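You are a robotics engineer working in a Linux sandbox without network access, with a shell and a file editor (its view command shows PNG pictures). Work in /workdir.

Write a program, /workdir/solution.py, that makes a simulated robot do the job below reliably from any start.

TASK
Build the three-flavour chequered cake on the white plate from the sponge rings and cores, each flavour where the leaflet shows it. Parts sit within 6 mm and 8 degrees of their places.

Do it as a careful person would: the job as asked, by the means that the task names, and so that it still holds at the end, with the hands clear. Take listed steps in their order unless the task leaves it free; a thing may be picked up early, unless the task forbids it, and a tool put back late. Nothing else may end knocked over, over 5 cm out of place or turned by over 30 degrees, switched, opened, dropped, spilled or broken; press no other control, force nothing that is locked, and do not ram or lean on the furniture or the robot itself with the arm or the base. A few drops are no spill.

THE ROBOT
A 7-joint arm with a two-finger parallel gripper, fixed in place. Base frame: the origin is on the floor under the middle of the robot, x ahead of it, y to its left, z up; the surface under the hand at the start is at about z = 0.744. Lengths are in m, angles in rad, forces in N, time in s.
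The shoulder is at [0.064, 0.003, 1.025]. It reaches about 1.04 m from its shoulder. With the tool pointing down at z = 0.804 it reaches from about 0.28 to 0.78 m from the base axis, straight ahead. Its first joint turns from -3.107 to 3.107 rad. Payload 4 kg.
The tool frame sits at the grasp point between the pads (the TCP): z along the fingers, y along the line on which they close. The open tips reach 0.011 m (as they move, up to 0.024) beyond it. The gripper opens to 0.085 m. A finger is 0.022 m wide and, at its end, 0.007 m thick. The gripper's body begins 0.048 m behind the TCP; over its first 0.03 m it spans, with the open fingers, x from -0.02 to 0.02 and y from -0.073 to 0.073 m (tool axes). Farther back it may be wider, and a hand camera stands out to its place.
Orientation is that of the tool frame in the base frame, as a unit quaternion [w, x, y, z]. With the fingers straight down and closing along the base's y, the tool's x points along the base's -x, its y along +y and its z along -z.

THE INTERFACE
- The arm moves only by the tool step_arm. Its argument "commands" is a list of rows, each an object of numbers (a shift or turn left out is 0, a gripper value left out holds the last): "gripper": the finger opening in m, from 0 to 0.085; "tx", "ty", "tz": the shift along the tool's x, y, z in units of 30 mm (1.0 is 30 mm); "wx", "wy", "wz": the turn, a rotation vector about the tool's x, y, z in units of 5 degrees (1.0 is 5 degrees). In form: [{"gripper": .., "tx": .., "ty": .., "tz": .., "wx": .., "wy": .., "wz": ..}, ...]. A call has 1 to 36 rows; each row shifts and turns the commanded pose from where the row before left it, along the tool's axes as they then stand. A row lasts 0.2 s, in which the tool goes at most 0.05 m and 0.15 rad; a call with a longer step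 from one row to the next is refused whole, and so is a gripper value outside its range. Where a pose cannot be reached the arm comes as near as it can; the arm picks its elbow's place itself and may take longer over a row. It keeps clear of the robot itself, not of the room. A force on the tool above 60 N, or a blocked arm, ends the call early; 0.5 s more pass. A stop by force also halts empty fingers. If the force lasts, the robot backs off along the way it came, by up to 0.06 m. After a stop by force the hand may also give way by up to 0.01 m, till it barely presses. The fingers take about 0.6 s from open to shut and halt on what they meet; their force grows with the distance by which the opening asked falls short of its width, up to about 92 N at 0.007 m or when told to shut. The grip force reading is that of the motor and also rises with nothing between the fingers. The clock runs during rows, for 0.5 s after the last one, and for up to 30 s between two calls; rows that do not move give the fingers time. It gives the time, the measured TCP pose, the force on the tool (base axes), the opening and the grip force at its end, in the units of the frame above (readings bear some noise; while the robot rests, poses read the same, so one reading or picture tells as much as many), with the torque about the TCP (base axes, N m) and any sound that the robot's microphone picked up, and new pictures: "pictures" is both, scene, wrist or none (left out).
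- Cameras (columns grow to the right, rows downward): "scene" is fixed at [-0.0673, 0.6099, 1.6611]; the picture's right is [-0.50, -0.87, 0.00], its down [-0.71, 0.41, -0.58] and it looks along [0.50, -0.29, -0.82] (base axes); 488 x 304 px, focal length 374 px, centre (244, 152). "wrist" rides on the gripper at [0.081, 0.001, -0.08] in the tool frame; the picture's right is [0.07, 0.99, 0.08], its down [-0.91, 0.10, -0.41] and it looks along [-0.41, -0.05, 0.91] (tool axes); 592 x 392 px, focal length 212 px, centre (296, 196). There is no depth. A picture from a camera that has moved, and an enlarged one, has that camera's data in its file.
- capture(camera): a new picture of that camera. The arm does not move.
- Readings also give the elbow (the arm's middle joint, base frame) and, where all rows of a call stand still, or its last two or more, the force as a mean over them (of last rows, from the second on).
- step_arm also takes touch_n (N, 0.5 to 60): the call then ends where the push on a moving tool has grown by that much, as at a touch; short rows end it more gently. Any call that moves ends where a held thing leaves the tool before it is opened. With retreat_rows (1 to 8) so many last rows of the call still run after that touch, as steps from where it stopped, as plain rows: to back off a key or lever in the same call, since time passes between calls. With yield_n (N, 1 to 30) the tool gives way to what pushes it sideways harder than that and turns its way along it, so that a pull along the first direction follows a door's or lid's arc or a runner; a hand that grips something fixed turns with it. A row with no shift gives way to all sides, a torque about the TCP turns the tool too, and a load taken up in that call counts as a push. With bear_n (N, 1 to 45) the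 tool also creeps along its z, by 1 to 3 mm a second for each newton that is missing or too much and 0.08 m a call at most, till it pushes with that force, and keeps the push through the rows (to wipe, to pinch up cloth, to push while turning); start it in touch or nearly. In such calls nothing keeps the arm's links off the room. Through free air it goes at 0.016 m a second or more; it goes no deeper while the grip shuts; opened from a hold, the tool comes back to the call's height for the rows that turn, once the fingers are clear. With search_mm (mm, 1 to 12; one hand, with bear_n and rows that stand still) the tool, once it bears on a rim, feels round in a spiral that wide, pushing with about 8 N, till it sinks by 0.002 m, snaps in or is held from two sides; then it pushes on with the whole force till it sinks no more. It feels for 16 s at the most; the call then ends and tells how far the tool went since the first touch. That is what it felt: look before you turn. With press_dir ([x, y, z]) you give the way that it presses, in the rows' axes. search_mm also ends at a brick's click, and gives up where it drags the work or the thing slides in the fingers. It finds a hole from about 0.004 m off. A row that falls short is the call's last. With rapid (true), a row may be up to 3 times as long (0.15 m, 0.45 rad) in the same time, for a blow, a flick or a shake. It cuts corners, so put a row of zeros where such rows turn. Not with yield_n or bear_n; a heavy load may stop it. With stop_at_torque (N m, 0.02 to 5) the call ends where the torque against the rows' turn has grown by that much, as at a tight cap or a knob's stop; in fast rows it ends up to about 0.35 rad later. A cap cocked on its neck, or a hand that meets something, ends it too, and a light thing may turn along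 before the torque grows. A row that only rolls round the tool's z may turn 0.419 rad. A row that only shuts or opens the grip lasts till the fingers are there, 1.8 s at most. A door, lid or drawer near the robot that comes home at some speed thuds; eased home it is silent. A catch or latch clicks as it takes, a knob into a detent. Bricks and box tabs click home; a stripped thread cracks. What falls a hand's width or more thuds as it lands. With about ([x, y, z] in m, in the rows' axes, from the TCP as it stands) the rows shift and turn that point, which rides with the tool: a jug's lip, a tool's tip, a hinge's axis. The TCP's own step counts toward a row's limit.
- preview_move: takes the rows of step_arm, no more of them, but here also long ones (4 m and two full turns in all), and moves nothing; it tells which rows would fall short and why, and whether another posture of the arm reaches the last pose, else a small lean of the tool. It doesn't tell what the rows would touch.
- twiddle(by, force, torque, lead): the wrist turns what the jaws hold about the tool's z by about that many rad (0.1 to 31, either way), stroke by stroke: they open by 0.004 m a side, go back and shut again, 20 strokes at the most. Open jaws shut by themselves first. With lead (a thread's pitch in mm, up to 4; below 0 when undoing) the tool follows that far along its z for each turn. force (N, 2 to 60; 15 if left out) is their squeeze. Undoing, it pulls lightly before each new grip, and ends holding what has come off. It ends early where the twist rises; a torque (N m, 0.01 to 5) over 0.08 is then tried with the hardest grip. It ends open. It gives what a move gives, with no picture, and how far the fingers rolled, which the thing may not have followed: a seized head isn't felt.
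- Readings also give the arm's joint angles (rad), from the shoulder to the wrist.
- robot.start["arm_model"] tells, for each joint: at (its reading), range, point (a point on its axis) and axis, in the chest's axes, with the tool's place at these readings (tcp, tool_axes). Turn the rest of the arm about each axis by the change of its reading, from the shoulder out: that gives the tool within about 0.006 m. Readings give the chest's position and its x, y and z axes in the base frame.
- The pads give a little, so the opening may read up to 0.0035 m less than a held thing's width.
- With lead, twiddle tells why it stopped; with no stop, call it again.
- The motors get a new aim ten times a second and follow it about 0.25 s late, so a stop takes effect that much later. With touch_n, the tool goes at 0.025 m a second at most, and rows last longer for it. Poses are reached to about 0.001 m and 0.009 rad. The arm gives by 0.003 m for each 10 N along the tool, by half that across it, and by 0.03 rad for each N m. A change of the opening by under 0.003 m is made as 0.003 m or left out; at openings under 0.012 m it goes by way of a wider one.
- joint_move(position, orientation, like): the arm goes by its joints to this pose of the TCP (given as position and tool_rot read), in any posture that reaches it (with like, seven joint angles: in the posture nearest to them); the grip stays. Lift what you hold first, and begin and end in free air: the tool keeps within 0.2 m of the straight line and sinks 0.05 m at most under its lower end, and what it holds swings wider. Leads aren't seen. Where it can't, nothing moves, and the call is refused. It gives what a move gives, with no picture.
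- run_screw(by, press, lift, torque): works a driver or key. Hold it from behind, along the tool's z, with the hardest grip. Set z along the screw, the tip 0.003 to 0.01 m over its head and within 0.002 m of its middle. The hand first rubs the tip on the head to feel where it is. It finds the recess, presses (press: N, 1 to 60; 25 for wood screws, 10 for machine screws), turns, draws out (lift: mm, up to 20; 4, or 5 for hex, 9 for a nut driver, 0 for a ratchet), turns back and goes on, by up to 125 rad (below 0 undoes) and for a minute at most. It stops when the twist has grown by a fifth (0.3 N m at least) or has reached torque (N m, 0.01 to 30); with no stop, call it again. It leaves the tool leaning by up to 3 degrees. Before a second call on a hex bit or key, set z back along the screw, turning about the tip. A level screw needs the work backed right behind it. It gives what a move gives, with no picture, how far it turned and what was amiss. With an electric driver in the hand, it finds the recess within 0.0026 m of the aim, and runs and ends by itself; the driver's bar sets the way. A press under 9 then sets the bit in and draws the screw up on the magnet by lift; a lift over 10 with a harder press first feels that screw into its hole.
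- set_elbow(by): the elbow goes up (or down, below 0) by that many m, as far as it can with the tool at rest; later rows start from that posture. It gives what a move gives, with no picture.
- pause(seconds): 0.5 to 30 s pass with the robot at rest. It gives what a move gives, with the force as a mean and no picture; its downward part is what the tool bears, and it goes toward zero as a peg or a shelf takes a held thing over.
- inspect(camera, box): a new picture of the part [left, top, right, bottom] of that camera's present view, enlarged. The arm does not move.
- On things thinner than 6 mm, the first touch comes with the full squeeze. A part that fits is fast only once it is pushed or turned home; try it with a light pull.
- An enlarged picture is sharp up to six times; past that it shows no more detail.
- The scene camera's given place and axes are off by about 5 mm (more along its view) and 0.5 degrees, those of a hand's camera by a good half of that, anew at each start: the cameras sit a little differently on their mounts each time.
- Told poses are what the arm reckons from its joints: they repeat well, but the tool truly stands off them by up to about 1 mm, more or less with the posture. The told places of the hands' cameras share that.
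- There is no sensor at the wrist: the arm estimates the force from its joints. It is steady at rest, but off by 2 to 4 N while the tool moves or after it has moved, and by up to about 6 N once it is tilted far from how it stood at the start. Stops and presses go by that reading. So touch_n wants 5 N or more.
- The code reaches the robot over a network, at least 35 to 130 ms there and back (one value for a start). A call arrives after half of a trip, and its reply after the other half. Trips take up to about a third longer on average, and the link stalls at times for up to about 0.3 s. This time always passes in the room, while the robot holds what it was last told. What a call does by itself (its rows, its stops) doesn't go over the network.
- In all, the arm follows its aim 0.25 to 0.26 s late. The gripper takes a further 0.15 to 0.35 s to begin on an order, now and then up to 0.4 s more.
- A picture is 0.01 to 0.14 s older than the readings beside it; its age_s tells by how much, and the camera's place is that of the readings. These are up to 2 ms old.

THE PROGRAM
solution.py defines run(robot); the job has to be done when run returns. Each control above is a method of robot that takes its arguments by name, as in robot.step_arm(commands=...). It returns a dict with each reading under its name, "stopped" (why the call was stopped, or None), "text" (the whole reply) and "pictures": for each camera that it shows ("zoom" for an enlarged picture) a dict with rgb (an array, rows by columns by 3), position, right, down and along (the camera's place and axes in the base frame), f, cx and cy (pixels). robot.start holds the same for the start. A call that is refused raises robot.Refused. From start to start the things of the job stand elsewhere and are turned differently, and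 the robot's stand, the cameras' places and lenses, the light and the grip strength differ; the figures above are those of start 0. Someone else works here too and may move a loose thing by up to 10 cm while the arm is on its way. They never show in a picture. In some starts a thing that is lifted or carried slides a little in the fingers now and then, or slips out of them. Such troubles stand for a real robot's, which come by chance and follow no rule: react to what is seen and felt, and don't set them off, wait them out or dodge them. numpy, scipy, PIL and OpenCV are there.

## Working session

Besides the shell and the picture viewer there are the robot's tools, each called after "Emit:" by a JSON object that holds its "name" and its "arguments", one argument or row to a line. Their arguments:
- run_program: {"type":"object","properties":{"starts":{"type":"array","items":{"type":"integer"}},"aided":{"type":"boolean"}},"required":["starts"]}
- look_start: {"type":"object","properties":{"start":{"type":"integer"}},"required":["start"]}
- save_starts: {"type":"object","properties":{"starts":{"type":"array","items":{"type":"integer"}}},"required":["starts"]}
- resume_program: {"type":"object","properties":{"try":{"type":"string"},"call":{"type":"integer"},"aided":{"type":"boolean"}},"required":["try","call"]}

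Start 0 reads:
time: 0.0
position: [0.4601, -0.002, 1.092]
tool_rot: [0.0, 0.0, 1.0, 0.0]
wrist_force: [0.0, 0.0, 0.0]
wrist_torque: [0.0, 0.0, 0.0]
gripper_width: 0.0852
finger_force: 0.1
joint angles: [2.22, -0.735, 1.382, 1.501, 0.733, 1.749, 2.398]
elbow: [0.2359, -0.215, 1.3411]
chest position: [-0.0002, -0.0002, 1.0248]
chest axes: [[1.0, 0.0, 0.0], [0.0, 1.0, 0.0], [0.0, 0.0, 1.0]]
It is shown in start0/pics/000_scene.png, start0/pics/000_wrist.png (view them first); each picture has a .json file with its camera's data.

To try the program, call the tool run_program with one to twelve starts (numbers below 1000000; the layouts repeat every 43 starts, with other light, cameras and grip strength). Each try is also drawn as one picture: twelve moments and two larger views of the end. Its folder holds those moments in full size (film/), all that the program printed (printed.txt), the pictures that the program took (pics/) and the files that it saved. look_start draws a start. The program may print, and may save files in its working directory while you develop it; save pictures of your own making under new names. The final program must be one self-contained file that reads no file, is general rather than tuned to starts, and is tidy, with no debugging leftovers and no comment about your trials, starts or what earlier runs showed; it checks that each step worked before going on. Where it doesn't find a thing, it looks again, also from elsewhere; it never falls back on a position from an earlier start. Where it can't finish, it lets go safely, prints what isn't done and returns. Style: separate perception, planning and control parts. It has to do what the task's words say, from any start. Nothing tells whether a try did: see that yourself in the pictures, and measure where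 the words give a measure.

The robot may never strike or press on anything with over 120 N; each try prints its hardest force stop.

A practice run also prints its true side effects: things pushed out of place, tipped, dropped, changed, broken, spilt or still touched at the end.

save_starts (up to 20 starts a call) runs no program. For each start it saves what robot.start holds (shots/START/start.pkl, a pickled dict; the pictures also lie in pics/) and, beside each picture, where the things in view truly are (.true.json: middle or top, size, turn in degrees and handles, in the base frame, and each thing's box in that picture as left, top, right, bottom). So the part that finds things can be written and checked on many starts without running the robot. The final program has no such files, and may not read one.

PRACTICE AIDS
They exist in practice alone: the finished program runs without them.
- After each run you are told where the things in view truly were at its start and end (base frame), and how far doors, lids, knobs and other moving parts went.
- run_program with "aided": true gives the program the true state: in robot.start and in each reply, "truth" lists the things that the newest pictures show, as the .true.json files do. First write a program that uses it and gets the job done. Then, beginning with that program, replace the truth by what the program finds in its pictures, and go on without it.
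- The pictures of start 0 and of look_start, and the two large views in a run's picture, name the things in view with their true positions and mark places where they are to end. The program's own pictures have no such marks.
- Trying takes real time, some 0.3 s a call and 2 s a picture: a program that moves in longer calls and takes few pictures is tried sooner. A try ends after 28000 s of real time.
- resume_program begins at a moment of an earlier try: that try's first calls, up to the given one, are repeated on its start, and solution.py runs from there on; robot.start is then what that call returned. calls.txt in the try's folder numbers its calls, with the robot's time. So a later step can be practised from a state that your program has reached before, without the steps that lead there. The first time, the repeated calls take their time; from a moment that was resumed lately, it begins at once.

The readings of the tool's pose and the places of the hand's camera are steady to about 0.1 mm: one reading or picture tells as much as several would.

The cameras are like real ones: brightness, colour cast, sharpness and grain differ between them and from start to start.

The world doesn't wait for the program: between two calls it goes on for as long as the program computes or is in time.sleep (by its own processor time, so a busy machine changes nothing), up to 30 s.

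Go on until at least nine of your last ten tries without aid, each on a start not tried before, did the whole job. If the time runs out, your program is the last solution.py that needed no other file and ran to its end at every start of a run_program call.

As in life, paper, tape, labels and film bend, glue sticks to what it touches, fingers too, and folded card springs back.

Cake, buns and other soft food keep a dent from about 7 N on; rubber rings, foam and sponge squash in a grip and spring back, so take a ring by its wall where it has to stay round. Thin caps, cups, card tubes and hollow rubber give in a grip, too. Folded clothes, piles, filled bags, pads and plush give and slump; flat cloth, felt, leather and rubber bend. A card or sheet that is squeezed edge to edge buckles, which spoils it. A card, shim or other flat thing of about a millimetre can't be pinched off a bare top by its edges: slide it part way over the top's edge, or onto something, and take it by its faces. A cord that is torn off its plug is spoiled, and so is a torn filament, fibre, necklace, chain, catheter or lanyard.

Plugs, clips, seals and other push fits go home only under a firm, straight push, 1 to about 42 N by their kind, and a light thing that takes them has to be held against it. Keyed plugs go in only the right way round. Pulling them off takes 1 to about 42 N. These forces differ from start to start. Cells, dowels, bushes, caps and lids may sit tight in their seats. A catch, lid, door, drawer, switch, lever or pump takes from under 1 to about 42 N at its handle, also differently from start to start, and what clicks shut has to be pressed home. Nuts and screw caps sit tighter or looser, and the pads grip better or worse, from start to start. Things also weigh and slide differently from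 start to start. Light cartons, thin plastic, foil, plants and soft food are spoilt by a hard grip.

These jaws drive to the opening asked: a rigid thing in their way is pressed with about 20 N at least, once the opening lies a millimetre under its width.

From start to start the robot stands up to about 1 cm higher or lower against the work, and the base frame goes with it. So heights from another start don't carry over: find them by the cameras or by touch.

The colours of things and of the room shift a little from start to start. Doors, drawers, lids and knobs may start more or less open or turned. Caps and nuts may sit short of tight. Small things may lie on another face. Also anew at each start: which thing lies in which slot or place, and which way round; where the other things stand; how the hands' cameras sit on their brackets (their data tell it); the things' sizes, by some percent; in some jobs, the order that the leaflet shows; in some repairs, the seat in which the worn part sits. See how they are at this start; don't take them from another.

```bash
cd /workdir; ls -laR . | head -50; cat start0/pics/*.json
```

```text
.:
total 16
drwxr-xr-x  4 agent agent 4096 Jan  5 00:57 .
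drwxr-xr-x 22 root  root  4096 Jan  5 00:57 ..
drwxr-xr-x  2 agent agent 4096 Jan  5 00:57 pics
drwxr-xr-x  3 agent agent 4096 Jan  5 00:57 start0

./pics:
total 8
drwxr-xr-x 2 agent agent 4096 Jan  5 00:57 .
drwxr-xr-x 4 agent agent 4096 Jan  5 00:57 ..

./start0:
total 12
drwxr-xr-x 3 agent agent 4096 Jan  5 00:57 .
drwxr-xr-x 4 agent agent 4096 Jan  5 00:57 ..
drwxr-xr-x 2 agent agent 4096 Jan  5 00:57 pics

./start0/pics:
total 708
drwxr-xr-x 2 agent agent   4096 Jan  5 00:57 .
drwxr-xr-x 3 agent agent   4096 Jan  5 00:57 ..
-rw-r--r-- 1 agent agent    197 Jan  1  1970 000_scene.json
-rw-r--r-- 1 agent agent 271590 Jan  1  1970 000_scene.png
-rw-r--r-- 1 agent agent    200 Jan  1  1970 000_wrist.json
-rw-r--r-- 1 agent agent 433046 Jan  1  1970 000_wrist.png
{"position": [-0.0673, 0.6099, 1.6611], "right": [-0.4962, -0.8682, 0.0], "down": [-0.7098, 0.4056, -0.5758], "along": [0.5, -0.2857, -0.8176], "f": 374.3, "cx": 244.0, "cy": 152.0, "age_s": 0.106}{"position": [0.3783, -0.0006, 1.1709], "right": [-0.0732, 0.9939, -0.0836], "down": [0.9072, 0.1011, 0.4084], "along": [0.4143, -0.0461, -0.909], "f": 211.6, "cx": 296.0, "cy": 196.0, "age_s": 0.115}
```

View /workdir/start0/pics/000_scene.png

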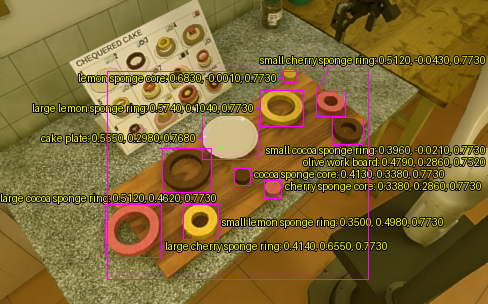

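View /workdir/start0/pics/000_wrist.png

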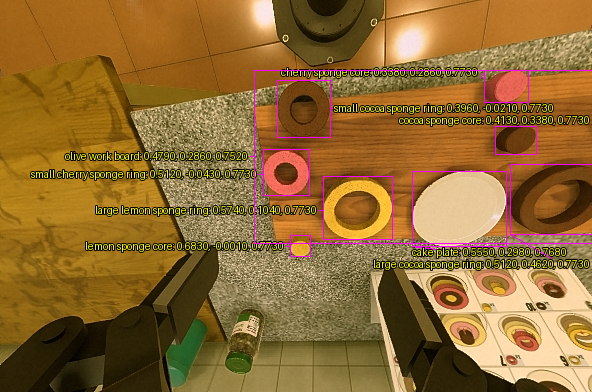

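Emit:
{"name": "save_starts", "arguments": {
  "starts": [0,1,2,3,4,5,6,7,8,9,10,11,12,13,14,15,16,17,18,19]
}}

```text
shots/0: start.pkl, pics/000_scene.true.json, pics/000_wrist.true.json
shots/1: start.pkl, pics/000_scene.true.json, pics/000_wrist.true.json
shots/2: start.pkl, pics/000_scene.true.json, pics/000_wrist.true.json
shots/3: start.pkl, pics/000_scene.true.json, pics/000_wrist.true.json
shots/4: start.pkl, pics/000_scene.true.json, pics/000_wrist.true.json
shots/5: start.pkl, pics/000_scene.true.json, pics/000_wrist.true.json
shots/6: start.pkl, pics/000_scene.true.json, pics/000_wrist.true.json
shots/7: start.pkl, pics/000_scene.true.json, pics/000_wrist.true.json
shots/8: start.pkl, pics/000_scene.true.json, pics/000_wrist.true.json
shots/9: start.pkl, pics/000_scene.true.json, pics/000_wrist.true.json
shots/10: start.pkl, pics/000_scene.true.json, pics/000_wrist.true.json
shots/11: start.pkl, pics/000_scene.true.json, pics/000_wrist.true.json
shots/12: start.pkl, pics/000_scene.true.json, pics/000_wrist.true.json
shots/13: start.pkl, pics/000_scene.true.json, pics/000_wrist.true.json
shots/14: start.pkl, pics/000_scene.true.json, pics/000_wrist.true.json
shots/15: start.pkl, pics/000_scene.true.json, pics/000_wrist.true.json
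shots/16: start.pkl, pics/000_scene.true.json, pics/000_wrist.true.json
shots/17: start.pkl, pics/000_scene.true.json, pics/000_wrist.true.json
shots/18: start.pkl, pics/000_scene.true.json, pics/000_wrist.true.json
shots/19: start.pkl, pics/000_scene.true.json, pics/000_wrist.true.json
```

```bash
cd /workdir; ls -R shots | head -30; cat shots/0/pics/*.true.json; nproc; free -g; python3 -c "import cv2, scipy, numpy; print(cv2.__version__, scipy.__version__, numpy.__version__)"; pip list 2>/dev/null
```

```text
shots:
0
1
10
11
12
13
14
15
16
17
18
19
2
3
4
5
6
7
8
9

shots/0:
pics
start.pkl

shots/0/pics:
000_scene.json
000_scene.png
000_scene.true.json
{"time_s": 0.0, "things": [{"name": "cake plate", "centre": [0.555, 0.298, 0.768], "size": [0.167, 0.167, 0.014], "yaw": -67.0, "tilt": 0, "foot_top_z": [0.761, 0.775], "box": [202, 115, 258, 159]}, {"name": "large cocoa sponge ring", "centre": [0.512, 0.462, 0.773], "size": [0.134, 0.134, 0.024], "yaw": -126.0, "tilt": 0, "foot_top_z": [0.761, 0.785], "box": [162, 148, 211, 192]}, {"name": "small lemon sponge ring", "centre": [0.35, 0.498, 0.773], "size": [0.088, 0.086, 0.024], "yaw": -166.0, "tilt": 0, "foot_top_z": [0.761, 0.785], "box": [183, 204, 218, 239]}, {"name": "cherry sponge core", "centre": [0.338, 0.286, 0.773], "size": [0.043, 0.042, 0.024], "yaw": -62.0, "tilt": 0, "foot_top_z": [0.761, 0.785], "box": [264, 180, 281, 198]}, {"name": "large lemon sponge ring", "centre": [0.574, 0.104, 0.773], "size": [0.134, 0.134, 0.024], "yaw": 72.0, "tilt": 0, "foot_top_z": [0.761, 0.785], "box": [260, 90, 303, 126]}, {"name": "small cherry sponge ring", "centre": [0.512, -0.043, 0.773], "size": [0.088, 0.086, 0.024], "yaw": 98.0, "tilt": 0, "foot_top_z": [0.761, 0.785], "box": [316, 91, 345, 116]}, {"name": "cocoa sponge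 core", "centre": [0.413, 0.338, 0.773], "size": [0.043, 0.042, 0.024], "yaw": 136.0, "tilt": 0, "foot_top_z": [0.761, 0.785], "box": [234, 168, 250, 185]}, {"name": "large cherry sponge ring", "centre": [0.414, 0.655, 0.773], "size": [0.134, 0.134, 0.024], "yaw": 39.0, "tilt": 0, "foot_top_z": [0.761, 0.785], "box": [105, 204, 161, 257]}, {"name": "small cocoa sponge ring", "centre": [0.396, -0.021, 0.773], "size": [0.088, 0.086, 0.024], "yaw": -170.0, "tilt": 0, "foot_top_z": [0.761, 0.785], "box": [332, 117, 363, 144]}, {"name": "lemon sponge core", "centre": [0.683, -0.001, 0.773], "size": [0.043, 0.042, 0.024], "yaw": 122.0, "tilt": 0, "foot_top_z": [0.761, 0.785], "box": [283, 69, 296, 82]}, {"name": "olive work board", "centre": [0.479, 0.286, 0.752], "size": [0.754, 0.3, 0.017], "yaw": -80.0, "tilt": 0, "foot_top_z": [0.744, 0.761], "box": [107, 71, 368, 279]}]}{"time_s": 0.0, "things": [{"name": "cake plate", "centre": [0.555, 0.298, 0.768], "size": [0.167, 0.167, 0.014], "yaw": -67.0, "tilt": 0, "foot_top_z": [0.761, 0.775], "box": [412, 171, 506, 246]}, {"name": "large cocoa sponge ring", "centre": [0.512, 0.462, 0.773], "size": [0.134, 0.134, 0.024], "yaw": -126.0, "tilt": 0, "foot_top_z": [0.761, 0.785], "box": [510, 164, 592, 234]}, {"name": "small lemon sponge ring", "centre": [0.35, 0.498, 0.773], "size": [0.088, 0.086, 0.024], "yaw": -166.0, "tilt": 0, "foot_top_z": [0.761, 0.785]}, {"name": "cherry sponge core", "centre": [0.338, 0.286, 0.773], "size": [0.043, 0.042, 0.024], "yaw": -62.0, "tilt": 0, "foot_top_z": [0.761, 0.785], "box": [484, 70, 528, 102]}, {"name": "large lemon sponge ring", "centre": [0.574, 0.104, 0.773], "size": [0.134, 0.134, 0.024], "yaw": 72.0, "tilt": 0, "foot_top_z": [0.761, 0.785], "box": [323, 176, 392, 239]}, {"name": "small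 cherry sponge ring", "centre": [0.512, -0.043, 0.773], "size": [0.088, 0.086, 0.024], "yaw": 98.0, "tilt": 0, "foot_top_z": [0.761, 0.785], "box": [263, 149, 309, 195]}, {"name": "cocoa sponge core", "centre": [0.413, 0.338, 0.773], "size": [0.043, 0.042, 0.024], "yaw": 136.0, "tilt": 0, "foot_top_z": [0.761, 0.785], "box": [495, 126, 536, 154]}, {"name": "large cherry sponge ring", "centre": [0.414, 0.655, 0.773], "size": [0.134, 0.134, 0.024], "yaw": 39.0, "tilt": 0, "foot_top_z": [0.761, 0.785]}, {"name": "small cocoa sponge ring", "centre": [0.396, -0.021, 0.773], "size": [0.088, 0.086, 0.024], "yaw": -170.0, "tilt": 0, "foot_top_z": [0.761, 0.785], "box": [277, 80, 330, 137]}, {"name": "lemon sponge core", "centre": [0.683, -0.001, 0.773], "size": [0.043, 0.042, 0.024], "yaw": 122.0, "tilt": 0, "foot_top_z": [0.761, 0.785], "box": [290, 235, 310, 256]}, {"name": "olive work board", "centre": [0.479, 0.286, 0.752], "size": [0.754, 0.3, 0.017], "yaw": -80.0, "tilt": 0, "foot_top_z": [0.744, 0.761], "box": [254, 70, 592, 243]}]}2
               total        used        free      shared  buff/cache   available
Mem:               3           0           3           0           0           3
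Swap:              0           0           0
4.12.0 1.16.1 2.3.5
```

Emit:
{"name": "save_starts", "arguments": {
  "starts": [20,21,22,23,24,25,26,27,28,29]
}}

```text
shots/20: start.pkl, pics/000_scene.true.json, pics/000_wrist.true.json
shots/21: start.pkl, pics/000_scene.true.json, pics/000_wrist.true.json
shots/22: start.pkl, pics/000_scene.true.json, pics/000_wrist.true.json
shots/23: start.pkl, pics/000_scene.true.json, pics/000_wrist.true.json
shots/24: start.pkl, pics/000_scene.true.json, pics/000_wrist.true.json
shots/25: start.pkl, pics/000_scene.true.json, pics/000_wrist.true.json
shots/26: start.pkl, pics/000_scene.true.json, pics/000_wrist.true.json
shots/27: start.pkl, pics/000_scene.true.json, pics/000_wrist.true.json
shots/28: start.pkl, pics/000_scene.true.json, pics/000_wrist.true.json
shots/29: start.pkl, pics/000_scene.true.json, pics/000_wrist.true.json
```

```bash
cd /workdir; mkdir -p v; cat > m1.py <<'E'
import pickle, numpy as np, cv2, json
from PIL import Image
s=pickle.load(open('shots/0/start.pkl','rb'))
for k,v in s.items():
    if k!='pictures': print(k,v)
print({k:(v if k!='rgb' else (v.shape,v.dtype)) for k,v in s['pictures']['scene'].items()})
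ims=[pickle.load(open(f'shots/{i}/start.pkl','rb'))['pictures']['scene']['rgb'] for i in range(30)]
for n in range(2):
    Image.fromarray(np.vstack([np.hstack(ims[n*12+r*3:n*12+r*3+3]) for r in range(4)])).save(f'v/scenes{n}.png')
for i in range(30):
    s=pickle.load(open(f'shots/{i}/start.pkl','rb'))
    t=json.load(open(f'shots/{i}/pics/000_scene.true.json'))['things']
    d={x['name']:x for x in t}
    rs=[np.hypot(*x['centre'][:2]) for x in t if 'sponge' in x['name']]
    print(i,len(t),s['position'],d['cake plate']['centre'],d['cake plate']['size'],d['large cocoa sponge ring']['size'],d['small cocoa sponge ring']['size'][0],d['cocoa sponge core']['size'][0],[x['name'] for x in t if 'sponge' not in x['name']][1:],round(min(rs),2),round(max(rs),2), set(x['tilt'] for x in t))
E
python3 m1.py
```

```text
stopped None
text time: 0.0
position: [0.4601, -0.002, 1.092]
tool_rot: [0.0, 0.0, 1.0, 0.0]
wrist_force: [0.0, 0.0, 0.0]
wrist_torque: [0.0, 0.0, 0.0]
gripper_width: 0.0852
finger_force: 0.1
joint angles: [2.22, -0.735, 1.382, 1.501, 0.733, 1.749, 2.398]
elbow: [0.2359, -0.215, 1.3411]
chest position: [-0.0002, -0.0002, 1.0248]
chest axes: [[1.0, 0.0, 0.0], [0.0, 1.0, 0.0], [0.0, 0.0, 1.0]]
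time 0.0
position [0.4601, -0.002, 1.092]
tool_rot [0.0, 0.0, 1.0, 0.0]
wrist_force [0.0, 0.0, 0.0]
wrist_torque [0.0, 0.0, 0.0]
gripper_width 0.0852
finger_force 0.1
joint angles [2.22, -0.735, 1.382, 1.501, 0.733, 1.749, 2.398]
elbow [0.2359, -0.215, 1.3411]
chest position [-0.0002, -0.0002, 1.0248]
chest axes [[1.0, 0.0, 0.0], [0.0, 1.0, 0.0], [0.0, 0.0, 1.0]]
arm_model {'at': [2.21988, -0.73426, 1.3816, 1.50063, 0.73269, 1.74899, 2.39773], 'range': [[-3.05433, 3.05433], [-2.19911, 2.19911], [-3.05433, 3.05433], [0.03491, 2.53073], [-3.05433, 3.05433], [-2.04204, 2.04204], [-3.05433, 3.05433]], 'point': [[0.06, 0.0, -0.1284], [0.0643, 0.0032, 0.0], [0.1546, -0.1052, 0.1562], [0.236, -0.2145, 0.3166], [0.3833, -0.0728, 0.3578], [0.4599, -0.0021, 0.3767], [0.4599, -0.002, 0.2092]], 'axis': [[0.0, 0.0, 1.0], [-0.7967, -0.6044, 0.0], [-0.4049, 0.5337, -0.7424], [-0.5906, 0.4672, 0.658], [-0.7247, -0.6657, -0.1778], [-0.6764, 0.7365, -0.0003], [-0.0006, -0.0002, 1.0]], 'slides': [False, False, False, False, False, False, False], 'tcp': [0.46, -0.0019, 0.0672], 'tool_axes': [[-1.0, 0.0009, -0.0006], [0.0009, 1.0, 0.0002], [0.0006, 0.0002, -1.0]]}
{'position': array([-0.0673,  0.6099,  1.6611]), 'right': array([-0.4962, -0.8682,  0.    ]), 'down': array([-0.7098,  0.4056, -0.5758]), 'along': array([ 0.5   , -0.2857, -0.8176]), 'f': 374.3, 'cx': 244.0, 'cy': 152.0, 'age_s': 0.106, 'rgb': ((304, 488, 3), dtype('uint8'))}
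0 11 [0.4601, -0.002, 1.092] [0.555, 0.298, 0.768] [0.167, 0.167, 0.014] [0.134, 0.134, 0.024] 0.088 0.043 ['olive work board'] 0.4 0.77 {0}
1 10 [0.3412, 0.3185, 1.0945] [0.634, 0.063, 0.763] [0.184, 0.184, 0.015] [0.148, 0.148, 0.027] 0.097 0.048 [] 0.48 0.75 {0}
2 10 [0.4949, -0.2247, 1.007] [0.741, 0.164, 0.768] [0.164, 0.164, 0.013] [0.132, 0.132, 0.024] 0.086 0.042 [] 0.58 0.83 {0}
3 10 [0.3472, -0.3058, 1.0945] [0.615, -0.075, 0.76] [0.166, 0.166, 0.014] [0.133, 0.133, 0.024] 0.087 0.043 [] 0.38 0.69 {0, 26}
4 12 [0.5012, -0.1545, 0.9934] [0.559, -0.12, 0.754] [0.163, 0.163, 0.013] [0.131, 0.131, 0.024] 0.086 0.042 ['olive work board', 'cake leaflet'] 0.43 0.79 {0}
5 10 [0.3362, -0.3133, 1.0218] [0.637, -0.088, 0.758] [0.181, 0.181, 0.015] [0.146, 0.146, 0.026] 0.095 0.047 [] 0.45 0.73 {0, 33, 10, 14}
6 11 [0.4424, -0.1258, 1.1014] [0.606, 0.108, 0.769] [0.173, 0.173, 0.014] [0.139, 0.139, 0.025] 0.091 0.045 ['olive work board'] 0.42 0.74 {0, 25, 12}
7 10 [0.464, -0.283, 1.0276] [0.681, 0.077, 0.771] [0.174, 0.174, 0.014] [0.14, 0.14, 0.025] 0.091 0.045 [] 0.47 0.8 {0, 28}
8 11 [0.4787, -0.2185, 1.0188] [0.731, -0.064, 0.759] [0.17, 0.17, 0.014] [0.136, 0.136, 0.025] 0.089 0.044 ['olive work board'] 0.54 0.86 {0, 13}
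9 11 [0.3449, 0.3045, 1.0289] [0.624, 0.223, 0.771] [0.174, 0.174, 0.014] [0.14, 0.14, 0.025] 0.091 0.045 ['olive work board'] 0.48 0.72 {0}
10 11 [0.4265, 0.1723, 1.0437] [0.679, 0.004, 0.755] [0.172, 0.172, 0.014] [0.138, 0.138, 0.025] 0.091 0.044 ['olive work board'] 0.48 0.74 {0}
11 11 [0.3595, -0.3492, 1.016] [0.708, -0.19, 0.766] [0.176, 0.176, 0.014] [0.142, 0.142, 0.026] 0.093 0.046 ['olive work board'] 0.55 0.85 {0, 20, 22}
12 11 [0.4371, -0.1409, 1.098] [0.57, 0.101, 0.761] [0.17, 0.17, 0.014] [0.136, 0.136, 0.025] 0.089 0.044 ['olive work board'] 0.37 0.66 {0, 12, 15}
13 10 [0.3031, 0.3451, 1.0873] [0.675, 0.091, 0.763] [0.182, 0.182, 0.015] [0.146, 0.146, 0.026] 0.096 0.047 [] 0.45 0.73 {0, 27, 14}
14 11 [0.4219, 0.1822, 1.0463] [0.685, 0.132, 0.77] [0.174, 0.174, 0.014] [0.14, 0.14, 0.025] 0.092 0.045 ['olive work board'] 0.53 0.84 {0, 18}
15 10 [0.3542, 0.2931, 1.0692] [0.615, 0.003, 0.754] [0.165, 0.165, 0.013] [0.132, 0.132, 0.024] 0.087 0.043 [] 0.41 0.76 {0, 30}
16 10 [0.2924, 0.3554, 1.1006] [0.66, 0.181, 0.763] [0.179, 0.179, 0.015] [0.144, 0.144, 0.026] 0.094 0.046 [] 0.44 0.8 {0, 44}
17 10 [0.3498, -0.2981, 1.083] [0.731, -0.082, 0.775] [0.172, 0.172, 0.014] [0.138, 0.138, 0.025] 0.091 0.044 [] 0.58 0.83 {0}
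18 10 [0.4156, -0.1969, 1.0863] [0.755, -0.015, 0.763] [0.181, 0.181, 0.015] [0.145, 0.145, 0.026] 0.095 0.047 [] 0.54 0.78 {0}
19 11 [0.4529, -0.0805, 1.0584] [0.679, 0.18, 0.767] [0.186, 0.186, 0.015] [0.149, 0.149, 0.027] 0.098 0.048 ['olive work board'] 0.5 0.77 {0}
20 11 [0.456, 0.0581, 1.0586] [0.575, 0.138, 0.759] [0.161, 0.161, 0.013] [0.129, 0.129, 0.023] 0.085 0.042 ['olive work board'] 0.46 0.77 {0}
21 11 [0.4514, 0.0844, 1.0394] [0.626, -0.039, 0.774] [0.174, 0.174, 0.014] [0.14, 0.14, 0.025] 0.091 0.045 ['olive work board'] 0.46 0.8 {0}
22 11 [0.482, 0.2514, 1.0078] [0.678, 0.135, 0.763] [0.171, 0.171, 0.014] [0.137, 0.137, 0.025] 0.09 0.044 ['olive work board'] 0.53 0.83 {0, 14}
23 11 [0.5348, 0.0971, 1.0221] [0.702, 0.027, 0.773] [0.162, 0.162, 0.013] [0.13, 0.13, 0.024] 0.085 0.042 ['olive work board'] 0.54 0.83 {0, 23}
24 11 [0.3478, 0.2731, 1.0152] [0.635, 0.124, 0.769] [0.181, 0.181, 0.015] [0.145, 0.145, 0.026] 0.095 0.047 ['olive work board'] 0.43 0.8 {0}
25 10 [0.4078, -0.2122, 1.0941] [0.642, 0.214, 0.766] [0.181, 0.181, 0.015] [0.145, 0.145, 0.026] 0.095 0.047 [] 0.41 0.81 {0}
26 10 [0.2838, -0.3627, 1.0112] [0.684, -0.067, 0.764] [0.182, 0.182, 0.015] [0.146, 0.146, 0.026] 0.096 0.047 [] 0.47 0.73 {0}
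27 10 [0.3498, -0.2992, 1.0906] [0.66, 0.054, 0.763] [0.159, 0.159, 0.013] [0.127, 0.127, 0.023] 0.084 0.041 [] 0.49 0.84 {0, 39}
28 10 [0.1514, 0.4341, 1.0678] [0.597, 0.29, 0.76] [0.167, 0.167, 0.014] [0.134, 0.134, 0.024] 0.088 0.043 [] 0.42 0.76 {0}
29 11 [0.429, 0.2074, 1.0956] [0.629, 0.02, 0.758] [0.165, 0.165, 0.013] [0.133, 0.133, 0.024] 0.087 0.043 ['olive work board'] 0.45 0.74 {0}
```

View /workdir/v/scenes0.png

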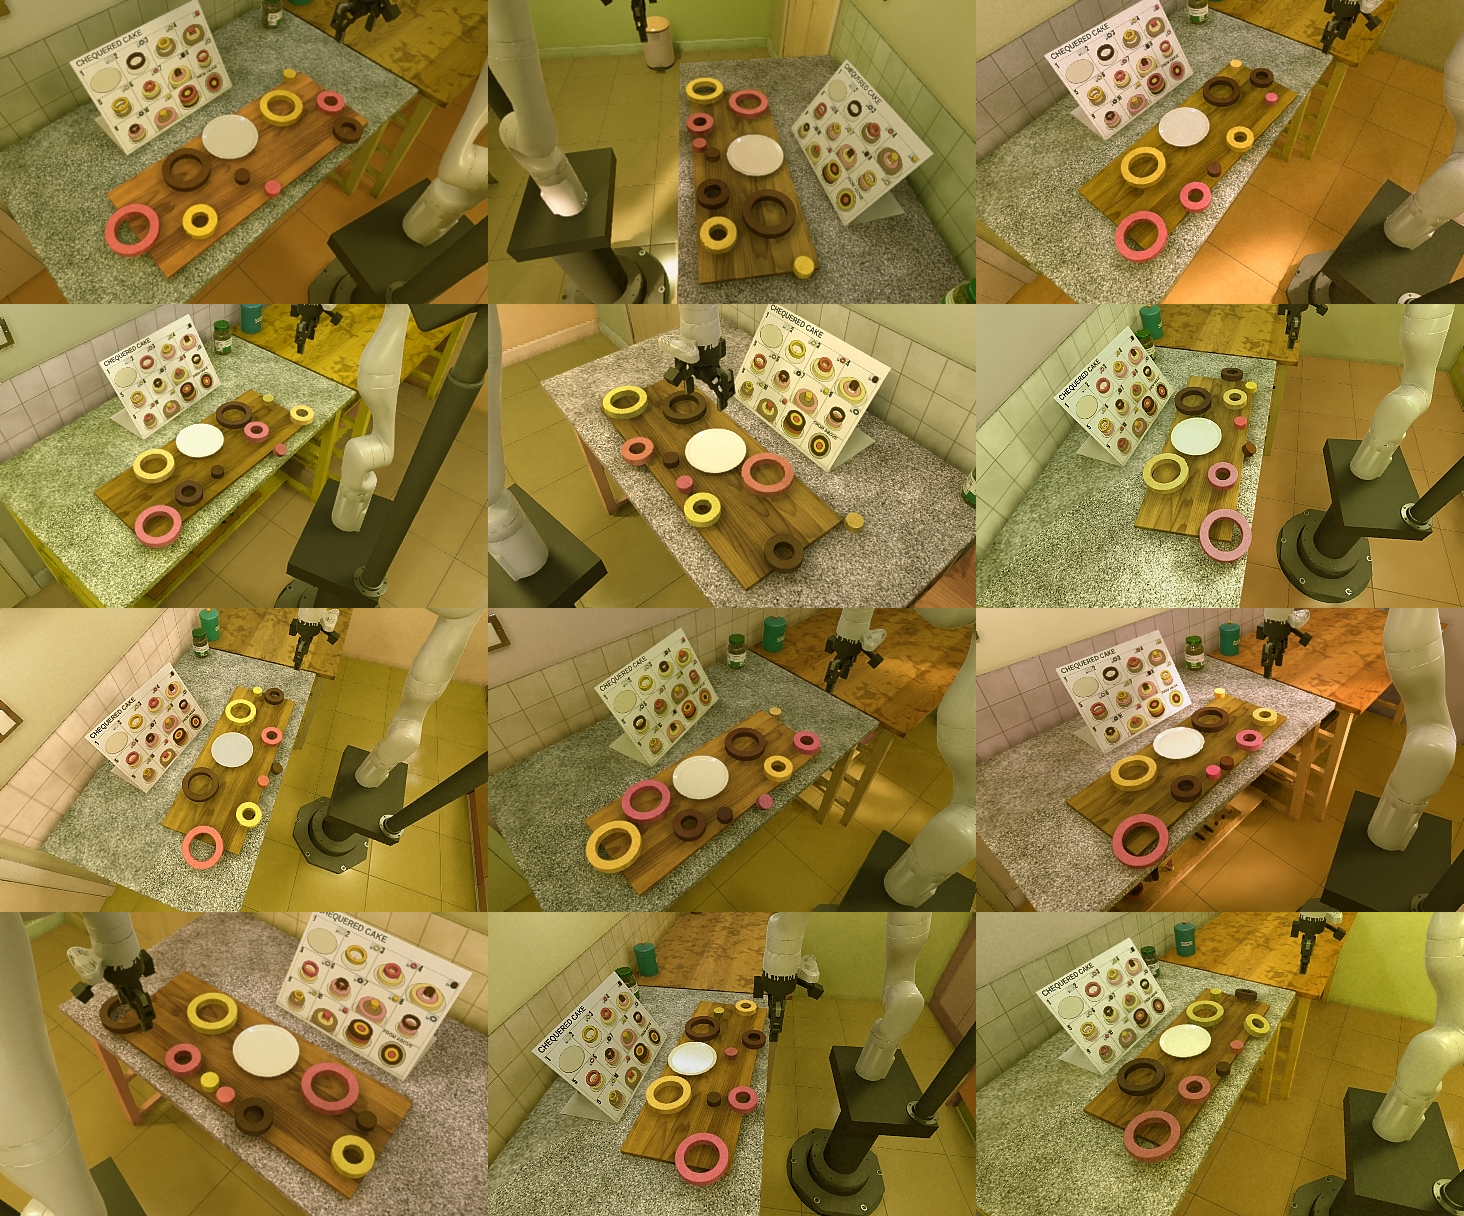

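View /workdir/v/scenes1.png

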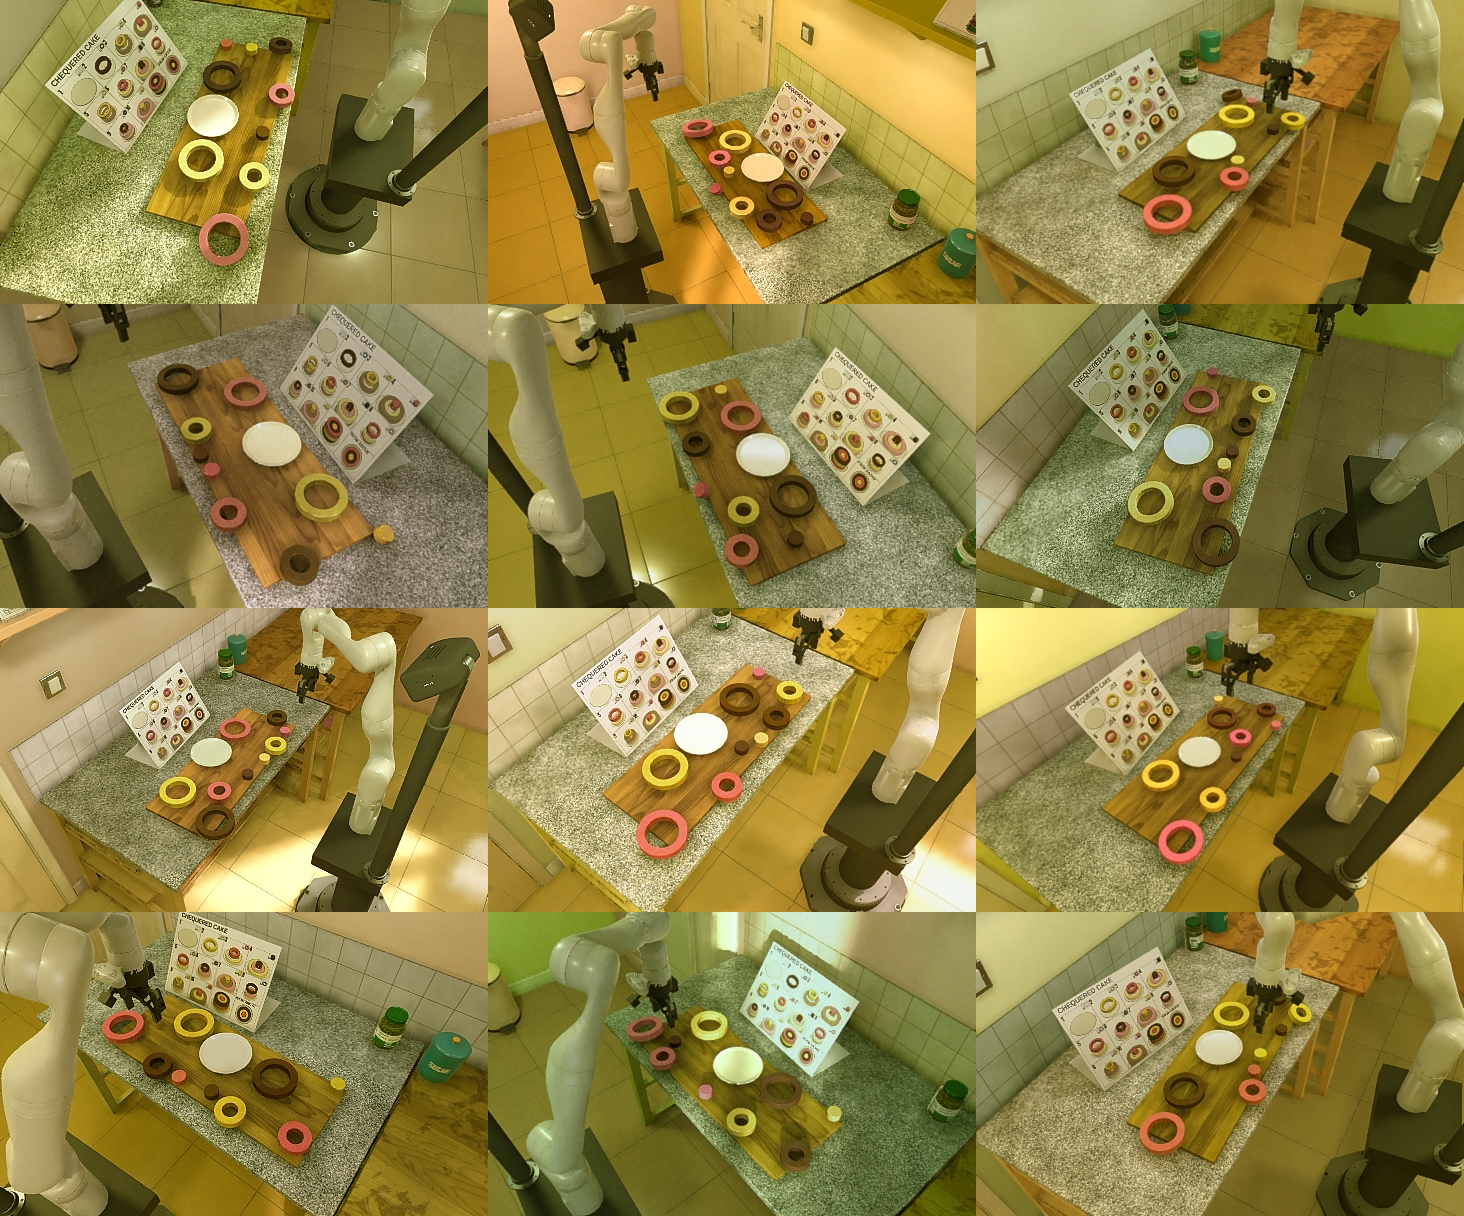

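```bash
cd /workdir; cat > m2.py <<'E'
import pickle, numpy as np, cv2, json
for i in range(30):
    s=pickle.load(open(f'shots/{i}/start.pkl','rb'))
    t=json.load(open(f'shots/{i}/pics/000_scene.true.json'))['things']
    t2=json.load(open(f'shots/{i}/pics/000_wrist.true.json'))['things']
    d={x['name']:x for x in t+t2}
    print(i, s['pictures']['scene']['position'], s['pictures']['scene']['f'], s['pictures']['wrist']['f'], s['pictures']['wrist']['rgb'].shape, s['tool_rot'], d['cake plate']['foot_top_z'])
    for x in d.values():
        if x['tilt'] or 'leaflet' in x['name'] or (abs(x['foot_top_z'][0]-d['cake plate']['foot_top_z'][0])>0.002): print('    ',x)
E
python3 m2.py
```

```text
0 [-0.0673  0.6099  1.6611] 374.3 211.6 (392, 592, 3) [0.0, 0.0, 1.0, 0.0] [0.761, 0.775]
     {'name': 'olive work board', 'centre': [0.479, 0.286, 0.752], 'size': [0.754, 0.3, 0.017], 'yaw': -80.0, 'tilt': 0, 'foot_top_z': [0.744, 0.761], 'box': [254, 70, 592, 243]}
1 [ 0.4212 -0.6416  1.5464] 324.3 211.2 (392, 592, 3) [0.0, 0.0, 1.0, 0.0] [0.756, 0.771]
2 [0.1847 0.5941 1.5998] 330.6 222.1 (392, 592, 3) [0.0, 0.0, 1.0, 0.0] [0.761, 0.774]
3 [0.0103 0.7861 1.7836] 417.6 227.2 (392, 592, 3) [0.0, -0.001, 1.0, 0.001] [0.753, 0.766]
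     {'name': 'cherry sponge core', 'centre': [0.349, -0.162, 0.756], 'size': [0.043, 0.042, 0.024], 'yaw': -123.0, 'tilt': 26, 'foot_top_z': [0.733, 0.778], 'box': [368, 118, 396, 146]}
4 [ 0.0026 -0.6462  1.554 ] 417.6 199.2 (392, 592, 3) [0.0, -0.001, 1.0, 0.0] [0.747, 0.761]
     {'name': 'lemon sponge core', 'centre': [0.594, -0.515, 0.742], 'size': [0.042, 0.041, 0.024], 'yaw': 164.0, 'tilt': 0, 'foot_top_z': [0.731, 0.754], 'box': [96, 194, 128, 218]}
     {'name': 'olive work board', 'centre': [0.535, -0.106, 0.739], 'size': [0.726, 0.288, 0.017], 'yaw': -104.0, 'tilt': 0, 'foot_top_z': [0.731, 0.747], 'box': [111, 17, 575, 295]}
     {'name': 'cake leaflet', 'centre': [0.836, -0.204, 0.863], 'size': [0.42, 0.193, 0.265], 'yaw': -103.0, 'tilt': 0, 'foot_top_z': [0.731, 0.996], 'box': [118, 250, 381, 392]}
5 [0.4938 0.6324 1.5633] 301.9 193.8 (392, 592, 3) [0.002, 0.0, 1.0, 0.001] [0.75, 0.765]
     {'name': 'large cherry sponge ring', 'centre': [0.509, 0.278, 0.759], 'size': [0.146, 0.146, 0.026], 'yaw': -154.0, 'tilt': 10, 'foot_top_z': [0.731, 0.787], 'box': [565, 202, 592, 264]}
     {'name': 'cocoa sponge core', 'centre': [0.447, -0.044, 0.756], 'size': [0.047, 0.046, 0.026], 'yaw': -145.0, 'tilt': 33, 'foot_top_z': [0.728, 0.785], 'box': [431, 197, 464, 222]}
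     {'name': 'small cocoa sponge ring', 'centre': [0.527, -0.463, 0.757], 'size': [0.095, 0.094, 0.026], 'yaw': -22.0, 'tilt': 14, 'foot_top_z': [0.73, 0.784], 'box': [222, 230, 266, 272]}
6 [0.3306 0.6496 1.6878] 263.1 205.0 (392, 592, 3) [0.0, 0.0, 1.0, 0.0] [0.761, 0.776]
     {'name': 'cocoa sponge core', 'centre': [0.407, 0.118, 0.764], 'size': [0.045, 0.044, 0.025], 'yaw': 106.0, 'tilt': 25, 'foot_top_z': [0.742, 0.787], 'box': [382, 100, 409, 127]}
     {'name': 'large cherry sponge ring', 'centre': [0.535, 0.506, 0.77], 'size': [0.139, 0.139, 0.025], 'yaw': -69.0, 'tilt': 12, 'foot_top_z': [0.74, 0.801], 'box': [518, 128, 578, 188]}
     {'name': 'olive work board', 'centre': [0.579, 0.114, 0.753], 'size': [0.749, 0.298, 0.017], 'yaw': -88.0, 'tilt': 0, 'foot_top_z': [0.744, 0.761], 'box': [208, 104, 556, 261]}
7 [0.2005 0.5246 1.5804] 331.6 199.1 (392, 592, 3) [0.001, 0.0, 1.0, 0.0] [0.763, 0.778]
     {'name': 'cherry sponge core', 'centre': [0.474, 0.026, 0.768], 'size': [0.045, 0.044, 0.025], 'yaw': 49.0, 'tilt': 28, 'foot_top_z': [0.742, 0.793], 'box': [444, 126, 480, 155]}
     {'name': 'lemon sponge core', 'centre': [0.68, -0.338, 0.759], 'size': [0.045, 0.044, 0.025], 'yaw': -73.0, 'tilt': 0, 'foot_top_z': [0.747, 0.772], 'box': [251, 222, 273, 244]}
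8 [0.1791 0.677  1.4712] 345.2 205.1 (392, 592, 3) [0.002, 0.0, 1.0, 0.0] [0.752, 0.766]
     {'name': 'large cherry sponge ring', 'centre': [0.601, 0.312, 0.763], 'size': [0.136, 0.136, 0.025], 'yaw': 37.0, 'tilt': 13, 'foot_top_z': [0.732, 0.793], 'box': [550, 148, 592, 222]}
     {'name': 'olive work board', 'centre': [0.674, -0.048, 0.744], 'size': [0.751, 0.298, 0.017], 'yaw': -100.0, 'tilt': 0, 'foot_top_z': [0.735, 0.752], 'box': [194, 146, 592, 287]}
9 [ 0.1668 -0.2883  1.6379] 417.6 192.4 (392, 592, 3) [0.0, 0.001, 1.0, 0.001] [0.764, 0.778]
     {'name': 'olive work board', 'centre': [0.576, 0.223, 0.755], 'size': [0.769, 0.306, 0.018], 'yaw': -76.0, 'tilt': 0, 'foot_top_z': [0.746, 0.764], 'box': [81, 148, 440, 329]}
10 [0.4837 0.7536 1.4684] 293.6 225.6 (392, 592, 3) [0.0, 0.0, 1.0, 0.0] [0.748, 0.762]
     {'name': 'olive work board', 'centre': [0.613, 0.01, 0.74], 'size': [0.769, 0.306, 0.018], 'yaw': -98.0, 'tilt': 0, 'foot_top_z': [0.731, 0.748], 'box': [0, 149, 445, 280]}
11 [0.3847 0.6052 1.4625] 318.6 227.2 (392, 592, 3) [0.0, 0.0, 1.0, 0.0] [0.758, 0.773]
     {'name': 'small lemon sponge ring', 'centre': [0.484, -0.334, 0.77], 'size': [0.093, 0.091, 0.026], 'yaw': -77.0, 'tilt': 22, 'foot_top_z': [0.735, 0.805], 'box': [271, 198, 327, 255]}
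     {'name': 'small cocoa sponge ring', 'centre': [0.561, -0.538, 0.768], 'size': [0.093, 0.091, 0.026], 'yaw': 93.0, 'tilt': 20, 'foot_top_z': [0.737, 0.799], 'box': [159, 230, 210, 273]}
     {'name': 'olive work board', 'centre': [0.675, -0.174, 0.75], 'size': [0.74, 0.294, 0.017], 'yaw': -102.0, 'tilt': 0, 'foot_top_z': [0.741, 0.758], 'box': [186, 198, 563, 358]}
12 [0.3172 0.6757 1.654 ] 324.6 187.8 (392, 592, 3) [-0.001, 0.0, 1.0, 0.001] [0.754, 0.768]
     {'name': 'large cherry sponge ring', 'centre': [0.415, 0.482, 0.763], 'size': [0.136, 0.136, 0.025], 'yaw': 95.0, 'tilt': 12, 'foot_top_z': [0.737, 0.79], 'box': [583, 101, 592, 137]}
     {'name': 'small cocoa sponge ring', 'centre': [0.422, -0.28, 0.76], 'size': [0.089, 0.088, 0.025], 'yaw': 22.0, 'tilt': 15, 'foot_top_z': [0.734, 0.787], 'box': [218, 120, 261, 163]}
     {'name': 'olive work board', 'centre': [0.511, 0.105, 0.746], 'size': [0.721, 0.287, 0.017], 'yaw': -91.0, 'tilt': 0, 'foot_top_z': [0.738, 0.754], 'box': [247, 79, 592, 225]}
13 [ 0.0146 -1.0669  1.9552] 417.6 196.1 (392, 592, 3) [0.0, 0.002, 1.0, 0.0] [0.756, 0.771]
     {'name': 'large cherry sponge ring', 'centre': [0.521, 0.465, 0.768], 'size': [0.146, 0.146, 0.026], 'yaw': -112.0, 'tilt': 14, 'foot_top_z': [0.733, 0.804], 'box': [321, 195, 381, 247]}
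     {'name': 'cherry sponge core', 'centre': [0.448, 0.056, 0.76], 'size': [0.047, 0.046, 0.026], 'yaw': 151.0, 'tilt': 27, 'foot_top_z': [0.734, 0.787], 'box': [176, 177, 200, 196]}
14 [0.0023 1.1367 1.6328] 417.6 210.6 (392, 592, 3) [0.0, 0.0, 1.0, 0.0] [0.763, 0.777]
     {'name': 'small cocoa sponge ring', 'centre': [0.814, -0.225, 0.771], 'size': [0.092, 0.09, 0.025], 'yaw': 99.0, 'tilt': 18, 'foot_top_z': [0.743, 0.8], 'box': [89, 317, 138, 343]}
     {'name': 'olive work board', 'centre': [0.651, 0.119, 0.754], 'size': [0.749, 0.298, 0.017], 'yaw': -90.0, 'tilt': 0, 'foot_top_z': [0.746, 0.763], 'box': [55, 204, 449, 322]}
15 [ 0.1279 -0.5588  1.6019] 403.0 222.1 (392, 592, 3) [0.0, 0.0, 1.0, 0.0] [0.748, 0.761]
     {'name': 'lemon sponge core', 'centre': [0.664, -0.373, 0.75], 'size': [0.043, 0.042, 0.024], 'yaw': 176.0, 'tilt': 30, 'foot_top_z': [0.725, 0.775], 'box': [0, 307, 21, 328]}
16 [ 0.2946 -0.5876  1.8765] 417.6 210.5 (392, 592, 3) [0.001, 0.0, 1.0, 0.001] [0.756, 0.77]
     {'name': 'cherry sponge core', 'centre': [0.428, 0.114, 0.762], 'size': [0.046, 0.045, 0.026], 'yaw': -6.0, 'tilt': 44, 'foot_top_z': [0.735, 0.79], 'box': [192, 183, 216, 205]}
17 [0.5333 0.4995 1.6475] 299.8 194.0 (392, 592, 3) [0.0, 0.0, 1.0, 0.0] [0.768, 0.782]
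18 [-0.0546  1.0395  2.0137] 417.6 224.3 (392, 592, 3) [0.0, 0.0, 1.0, 0.0] [0.756, 0.771]
19 [0.0421 0.8677 1.9017] 417.6 227.8 (392, 592, 3) [0.0, 0.0, 1.0, 0.0] [0.759, 0.775]
     {'name': 'olive work board', 'centre': [0.625, 0.167, 0.75], 'size': [0.778, 0.309, 0.018], 'yaw': -92.0, 'tilt': 0, 'foot_top_z': [0.741, 0.759], 'box': [202, 144, 592, 307]}
20 [-0.0055  0.6329  1.5219] 280.4 200.6 (392, 592, 3) [0.0, 0.0, 1.0, 0.0] [0.752, 0.765]
     {'name': 'olive work board', 'centre': [0.55, 0.125, 0.743], 'size': [0.771, 0.306, 0.018], 'yaw': -80.0, 'tilt': 0, 'foot_top_z': [0.734, 0.752], 'box': [120, 110, 536, 271]}
21 [ 0.0507 -0.4643  1.6344] 340.4 202.1 (392, 592, 3) [0.0, -0.001, 1.0, 0.0] [0.767, 0.781]
     {'name': 'olive work board', 'centre': [0.586, -0.044, 0.758], 'size': [0.753, 0.299, 0.017], 'yaw': -94.0, 'tilt': 0, 'foot_top_z': [0.749, 0.767], 'box': [0, 106, 422, 260]}
22 [ 0.0955 -0.6335  1.8479] 417.6 191.4 (392, 592, 3) [0.0, 0.001, 1.0, 0.0] [0.756, 0.77]
     {'name': 'large cherry sponge ring', 'centre': [0.505, 0.486, 0.768], 'size': [0.137, 0.137, 0.025], 'yaw': -144.0, 'tilt': 14, 'foot_top_z': [0.732, 0.803], 'box': [377, 127, 450, 203]}
     {'name': 'olive work board', 'centre': [0.633, 0.118, 0.748], 'size': [0.743, 0.295, 0.017], 'yaw': -85.0, 'tilt': 0, 'foot_top_z': [0.739, 0.756], 'box': [0, 138, 409, 288]}
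23 [0.3342 0.9428 1.8212] 417.6 200.1 (392, 592, 3) [0.001, 0.0, 1.0, 0.001] [0.766, 0.78]
     {'name': 'small lemon sponge ring', 'centre': [0.483, -0.234, 0.776], 'size': [0.085, 0.084, 0.024], 'yaw': -103.0, 'tilt': 23, 'foot_top_z': [0.747, 0.805], 'box': [61, 71, 129, 133]}
     {'name': 'olive work board', 'centre': [0.67, 0.043, 0.758], 'size': [0.752, 0.299, 0.017], 'yaw': -96.0, 'tilt': 0, 'foot_top_z': [0.749, 0.766], 'box': [56, 104, 518, 269]}
24 [ 0.1604 -0.5342  1.4279] 350.3 197.5 (392, 592, 3) [0.001, 0.0, 1.0, 0.001] [0.762, 0.776]
     {'name': 'olive work board', 'centre': [0.588, 0.14, 0.753], 'size': [0.769, 0.306, 0.018], 'yaw': -96.0, 'tilt': 0, 'foot_top_z': [0.744, 0.762], 'box': [0, 166, 407, 337]}
25 [-7.0000e-04  1.0212e+00  1.7931e+00] 405.9 216.0 (392, 592, 3) [0.0, -0.001, 1.0, 0.001] [0.758, 0.773]
26 [0.2521 0.4694 1.6333] 301.6 227.5 (392, 592, 3) [0.0, -0.001, 1.0, -0.002] [0.757, 0.772]
27 [0.1366 0.7098 1.5097] 314.1 187.5 (392, 592, 3) [0.001, 0.001, 1.0, -0.001] [0.756, 0.769]
     {'name': 'lemon sponge core', 'centre': [0.796, -0.278, 0.76], 'size': [0.041, 0.04, 0.023], 'yaw': 16.0, 'tilt': 39, 'foot_top_z': [0.736, 0.783], 'box': [279, 267, 291, 274]}
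28 [ 0.58   -0.4099  1.5511] 323.4 191.1 (392, 592, 3) [0.0, 0.0, 1.0, 0.0] [0.753, 0.767]
29 [ 0.0333 -0.444   1.5221] 334.8 218.9 (392, 592, 3) [0.0, 0.0, 1.0, 0.001] [0.751, 0.765]
     {'name': 'olive work board', 'centre': [0.593, 0.01, 0.742], 'size': [0.769, 0.306, 0.018], 'yaw': -93.0, 'tilt': 0, 'foot_top_z': [0.733, 0.751], 'box': [0, 139, 374, 290]}
```

```bash
cd /workdir; cat > lib_base.py <<'E'
import numpy as np, cv2, pickle
from scipy.spatial.transform import Rotation as Rot
def quat2R(q): return Rot.from_quat([q[1],q[2],q[3],q[0]]).as_matrix()
def R2quat(R):
    q=Rot.from_matrix(R).as_quat(); return [float(q[3]),float(q[0]),float(q[1]),float(q[2])]
DOWN=np.diag([-1.,1,-1])
def Rz(a): return Rot.from_rotvec([0,0,a]).as_matrix()
def Ry(a): return Rot.from_rotvec([0,a,0]).as_matrix()
class Arm:
    def __init__(s,robot):
        s.r=robot; s.last=robot.start; s.sync()
    def sync(s):
        s.p=np.array(s.last['position'],float); s.R=quat2R(s.last['tool_rot'])
    def rows(s,p,R,step=0.04,turn=0.13,p0=None,R0=None):
        p0=s.p if p0 is None else p0; R0=s.R if R0 is None else R0
        w=Rot.from_matrix(R0.T@R).as_rotvec()
        n=max(1,int(np.ceil(max(np.linalg.norm(p-p0)/step,np.linalg.norm(w)/turn))))
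        out=[];Rc=R0
        for i in range(n):
            t=Rc.T@(p-p0)/n/0.03; ww=np.degrees(w/n)/5
            out.append(dict(tx=float(t[0]),ty=float(t[1]),tz=float(t[2]),wx=float(ww[0]),wy=float(ww[1]),wz=float(ww[2])))
            Rc=Rc@Rot.from_rotvec(w/n).as_matrix()
        return out
    def move(s,p,R=None,grip=None,step=0.04,**kw):
        p=np.array(p,float); R=s.R if R is None else R
        rows=s.rows(p,R,step)
        if grip is not None: rows[0]['gripper']=float(grip)
        while rows:
            s.last=s.r.step_arm(commands=rows[:36],**kw); rows=rows[36:]
        s.p,s.R=p,R
        err=np.array(s.last['position'])-p
        print('move',p.round(4),'err',(err*1000).round(1),'rot',np.degrees(Rot.from_matrix(R.T@quat2R(s.last['tool_rot'])).as_rotvec()).round(2),s.last['stopped'],s.last['wrist_force'],s.last['gripper_width'],s.last['finger_force'])
        if s.last['stopped']: s.sync()
        return s.last
    def grip(s,w,n=1,**kw):
        s.last=s.r.step_arm(commands=[dict(gripper=float(w))]*n,**kw)
        print('grip',round(w,4),s.last['gripper_width'],s.last['finger_force'],s.last['wrist_force'],s.last['stopped'],s.last['time'])
        return s.last
E
cat lib_base.py > solution.py; cat >> solution.py <<'E'
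def run(robot):
    a=Arm(robot)
    T={t['name']:t for t in robot.start['truth']} if isinstance(robot.start['truth'],list) else robot.start['truth']
    print(robot.start['truth'])
    r=robot.inspect(camera='scene',box=[60,0,240,160]); print(r['text'], {k:v for k,v in r['pictures']['zoom'].items() if k!='rgb'}, r['pictures']['zoom']['rgb'].shape)
    pl=np.array(T['cake plate']['centre'])
    R=Rz(np.radians(10))@DOWN
    r=a.move(pl+[0,0,0.25],R,pictures='both'); print(r['text'])
    r=a.move(pl+[0.06,0,0.2],Rz(np.radians(10))@Ry(-0.5)@DOWN,pictures='both'); print(r['text'])
    r=robot.inspect(camera='wrist',box=[150,80,450,280]); print(r['text'])
    c=np.array(T['large lemon sponge ring']['centre'])
    r=a.move(c+[0,0,0.1],DOWN,pictures='wrist')
    r=robot.inspect(camera='wrist',box=[150,80,450,280])
    r=a.move(c+[0,0,0.1],DOWN,grip=0.02,pictures='wrist')
    r=a.grip(0.02,pictures='wrist')
    print(r['text'])
    print(robot.preview_move(commands=a.rows(np.array([0.86,0,0.8]),DOWN)))
E
```

```text
(no output)
```

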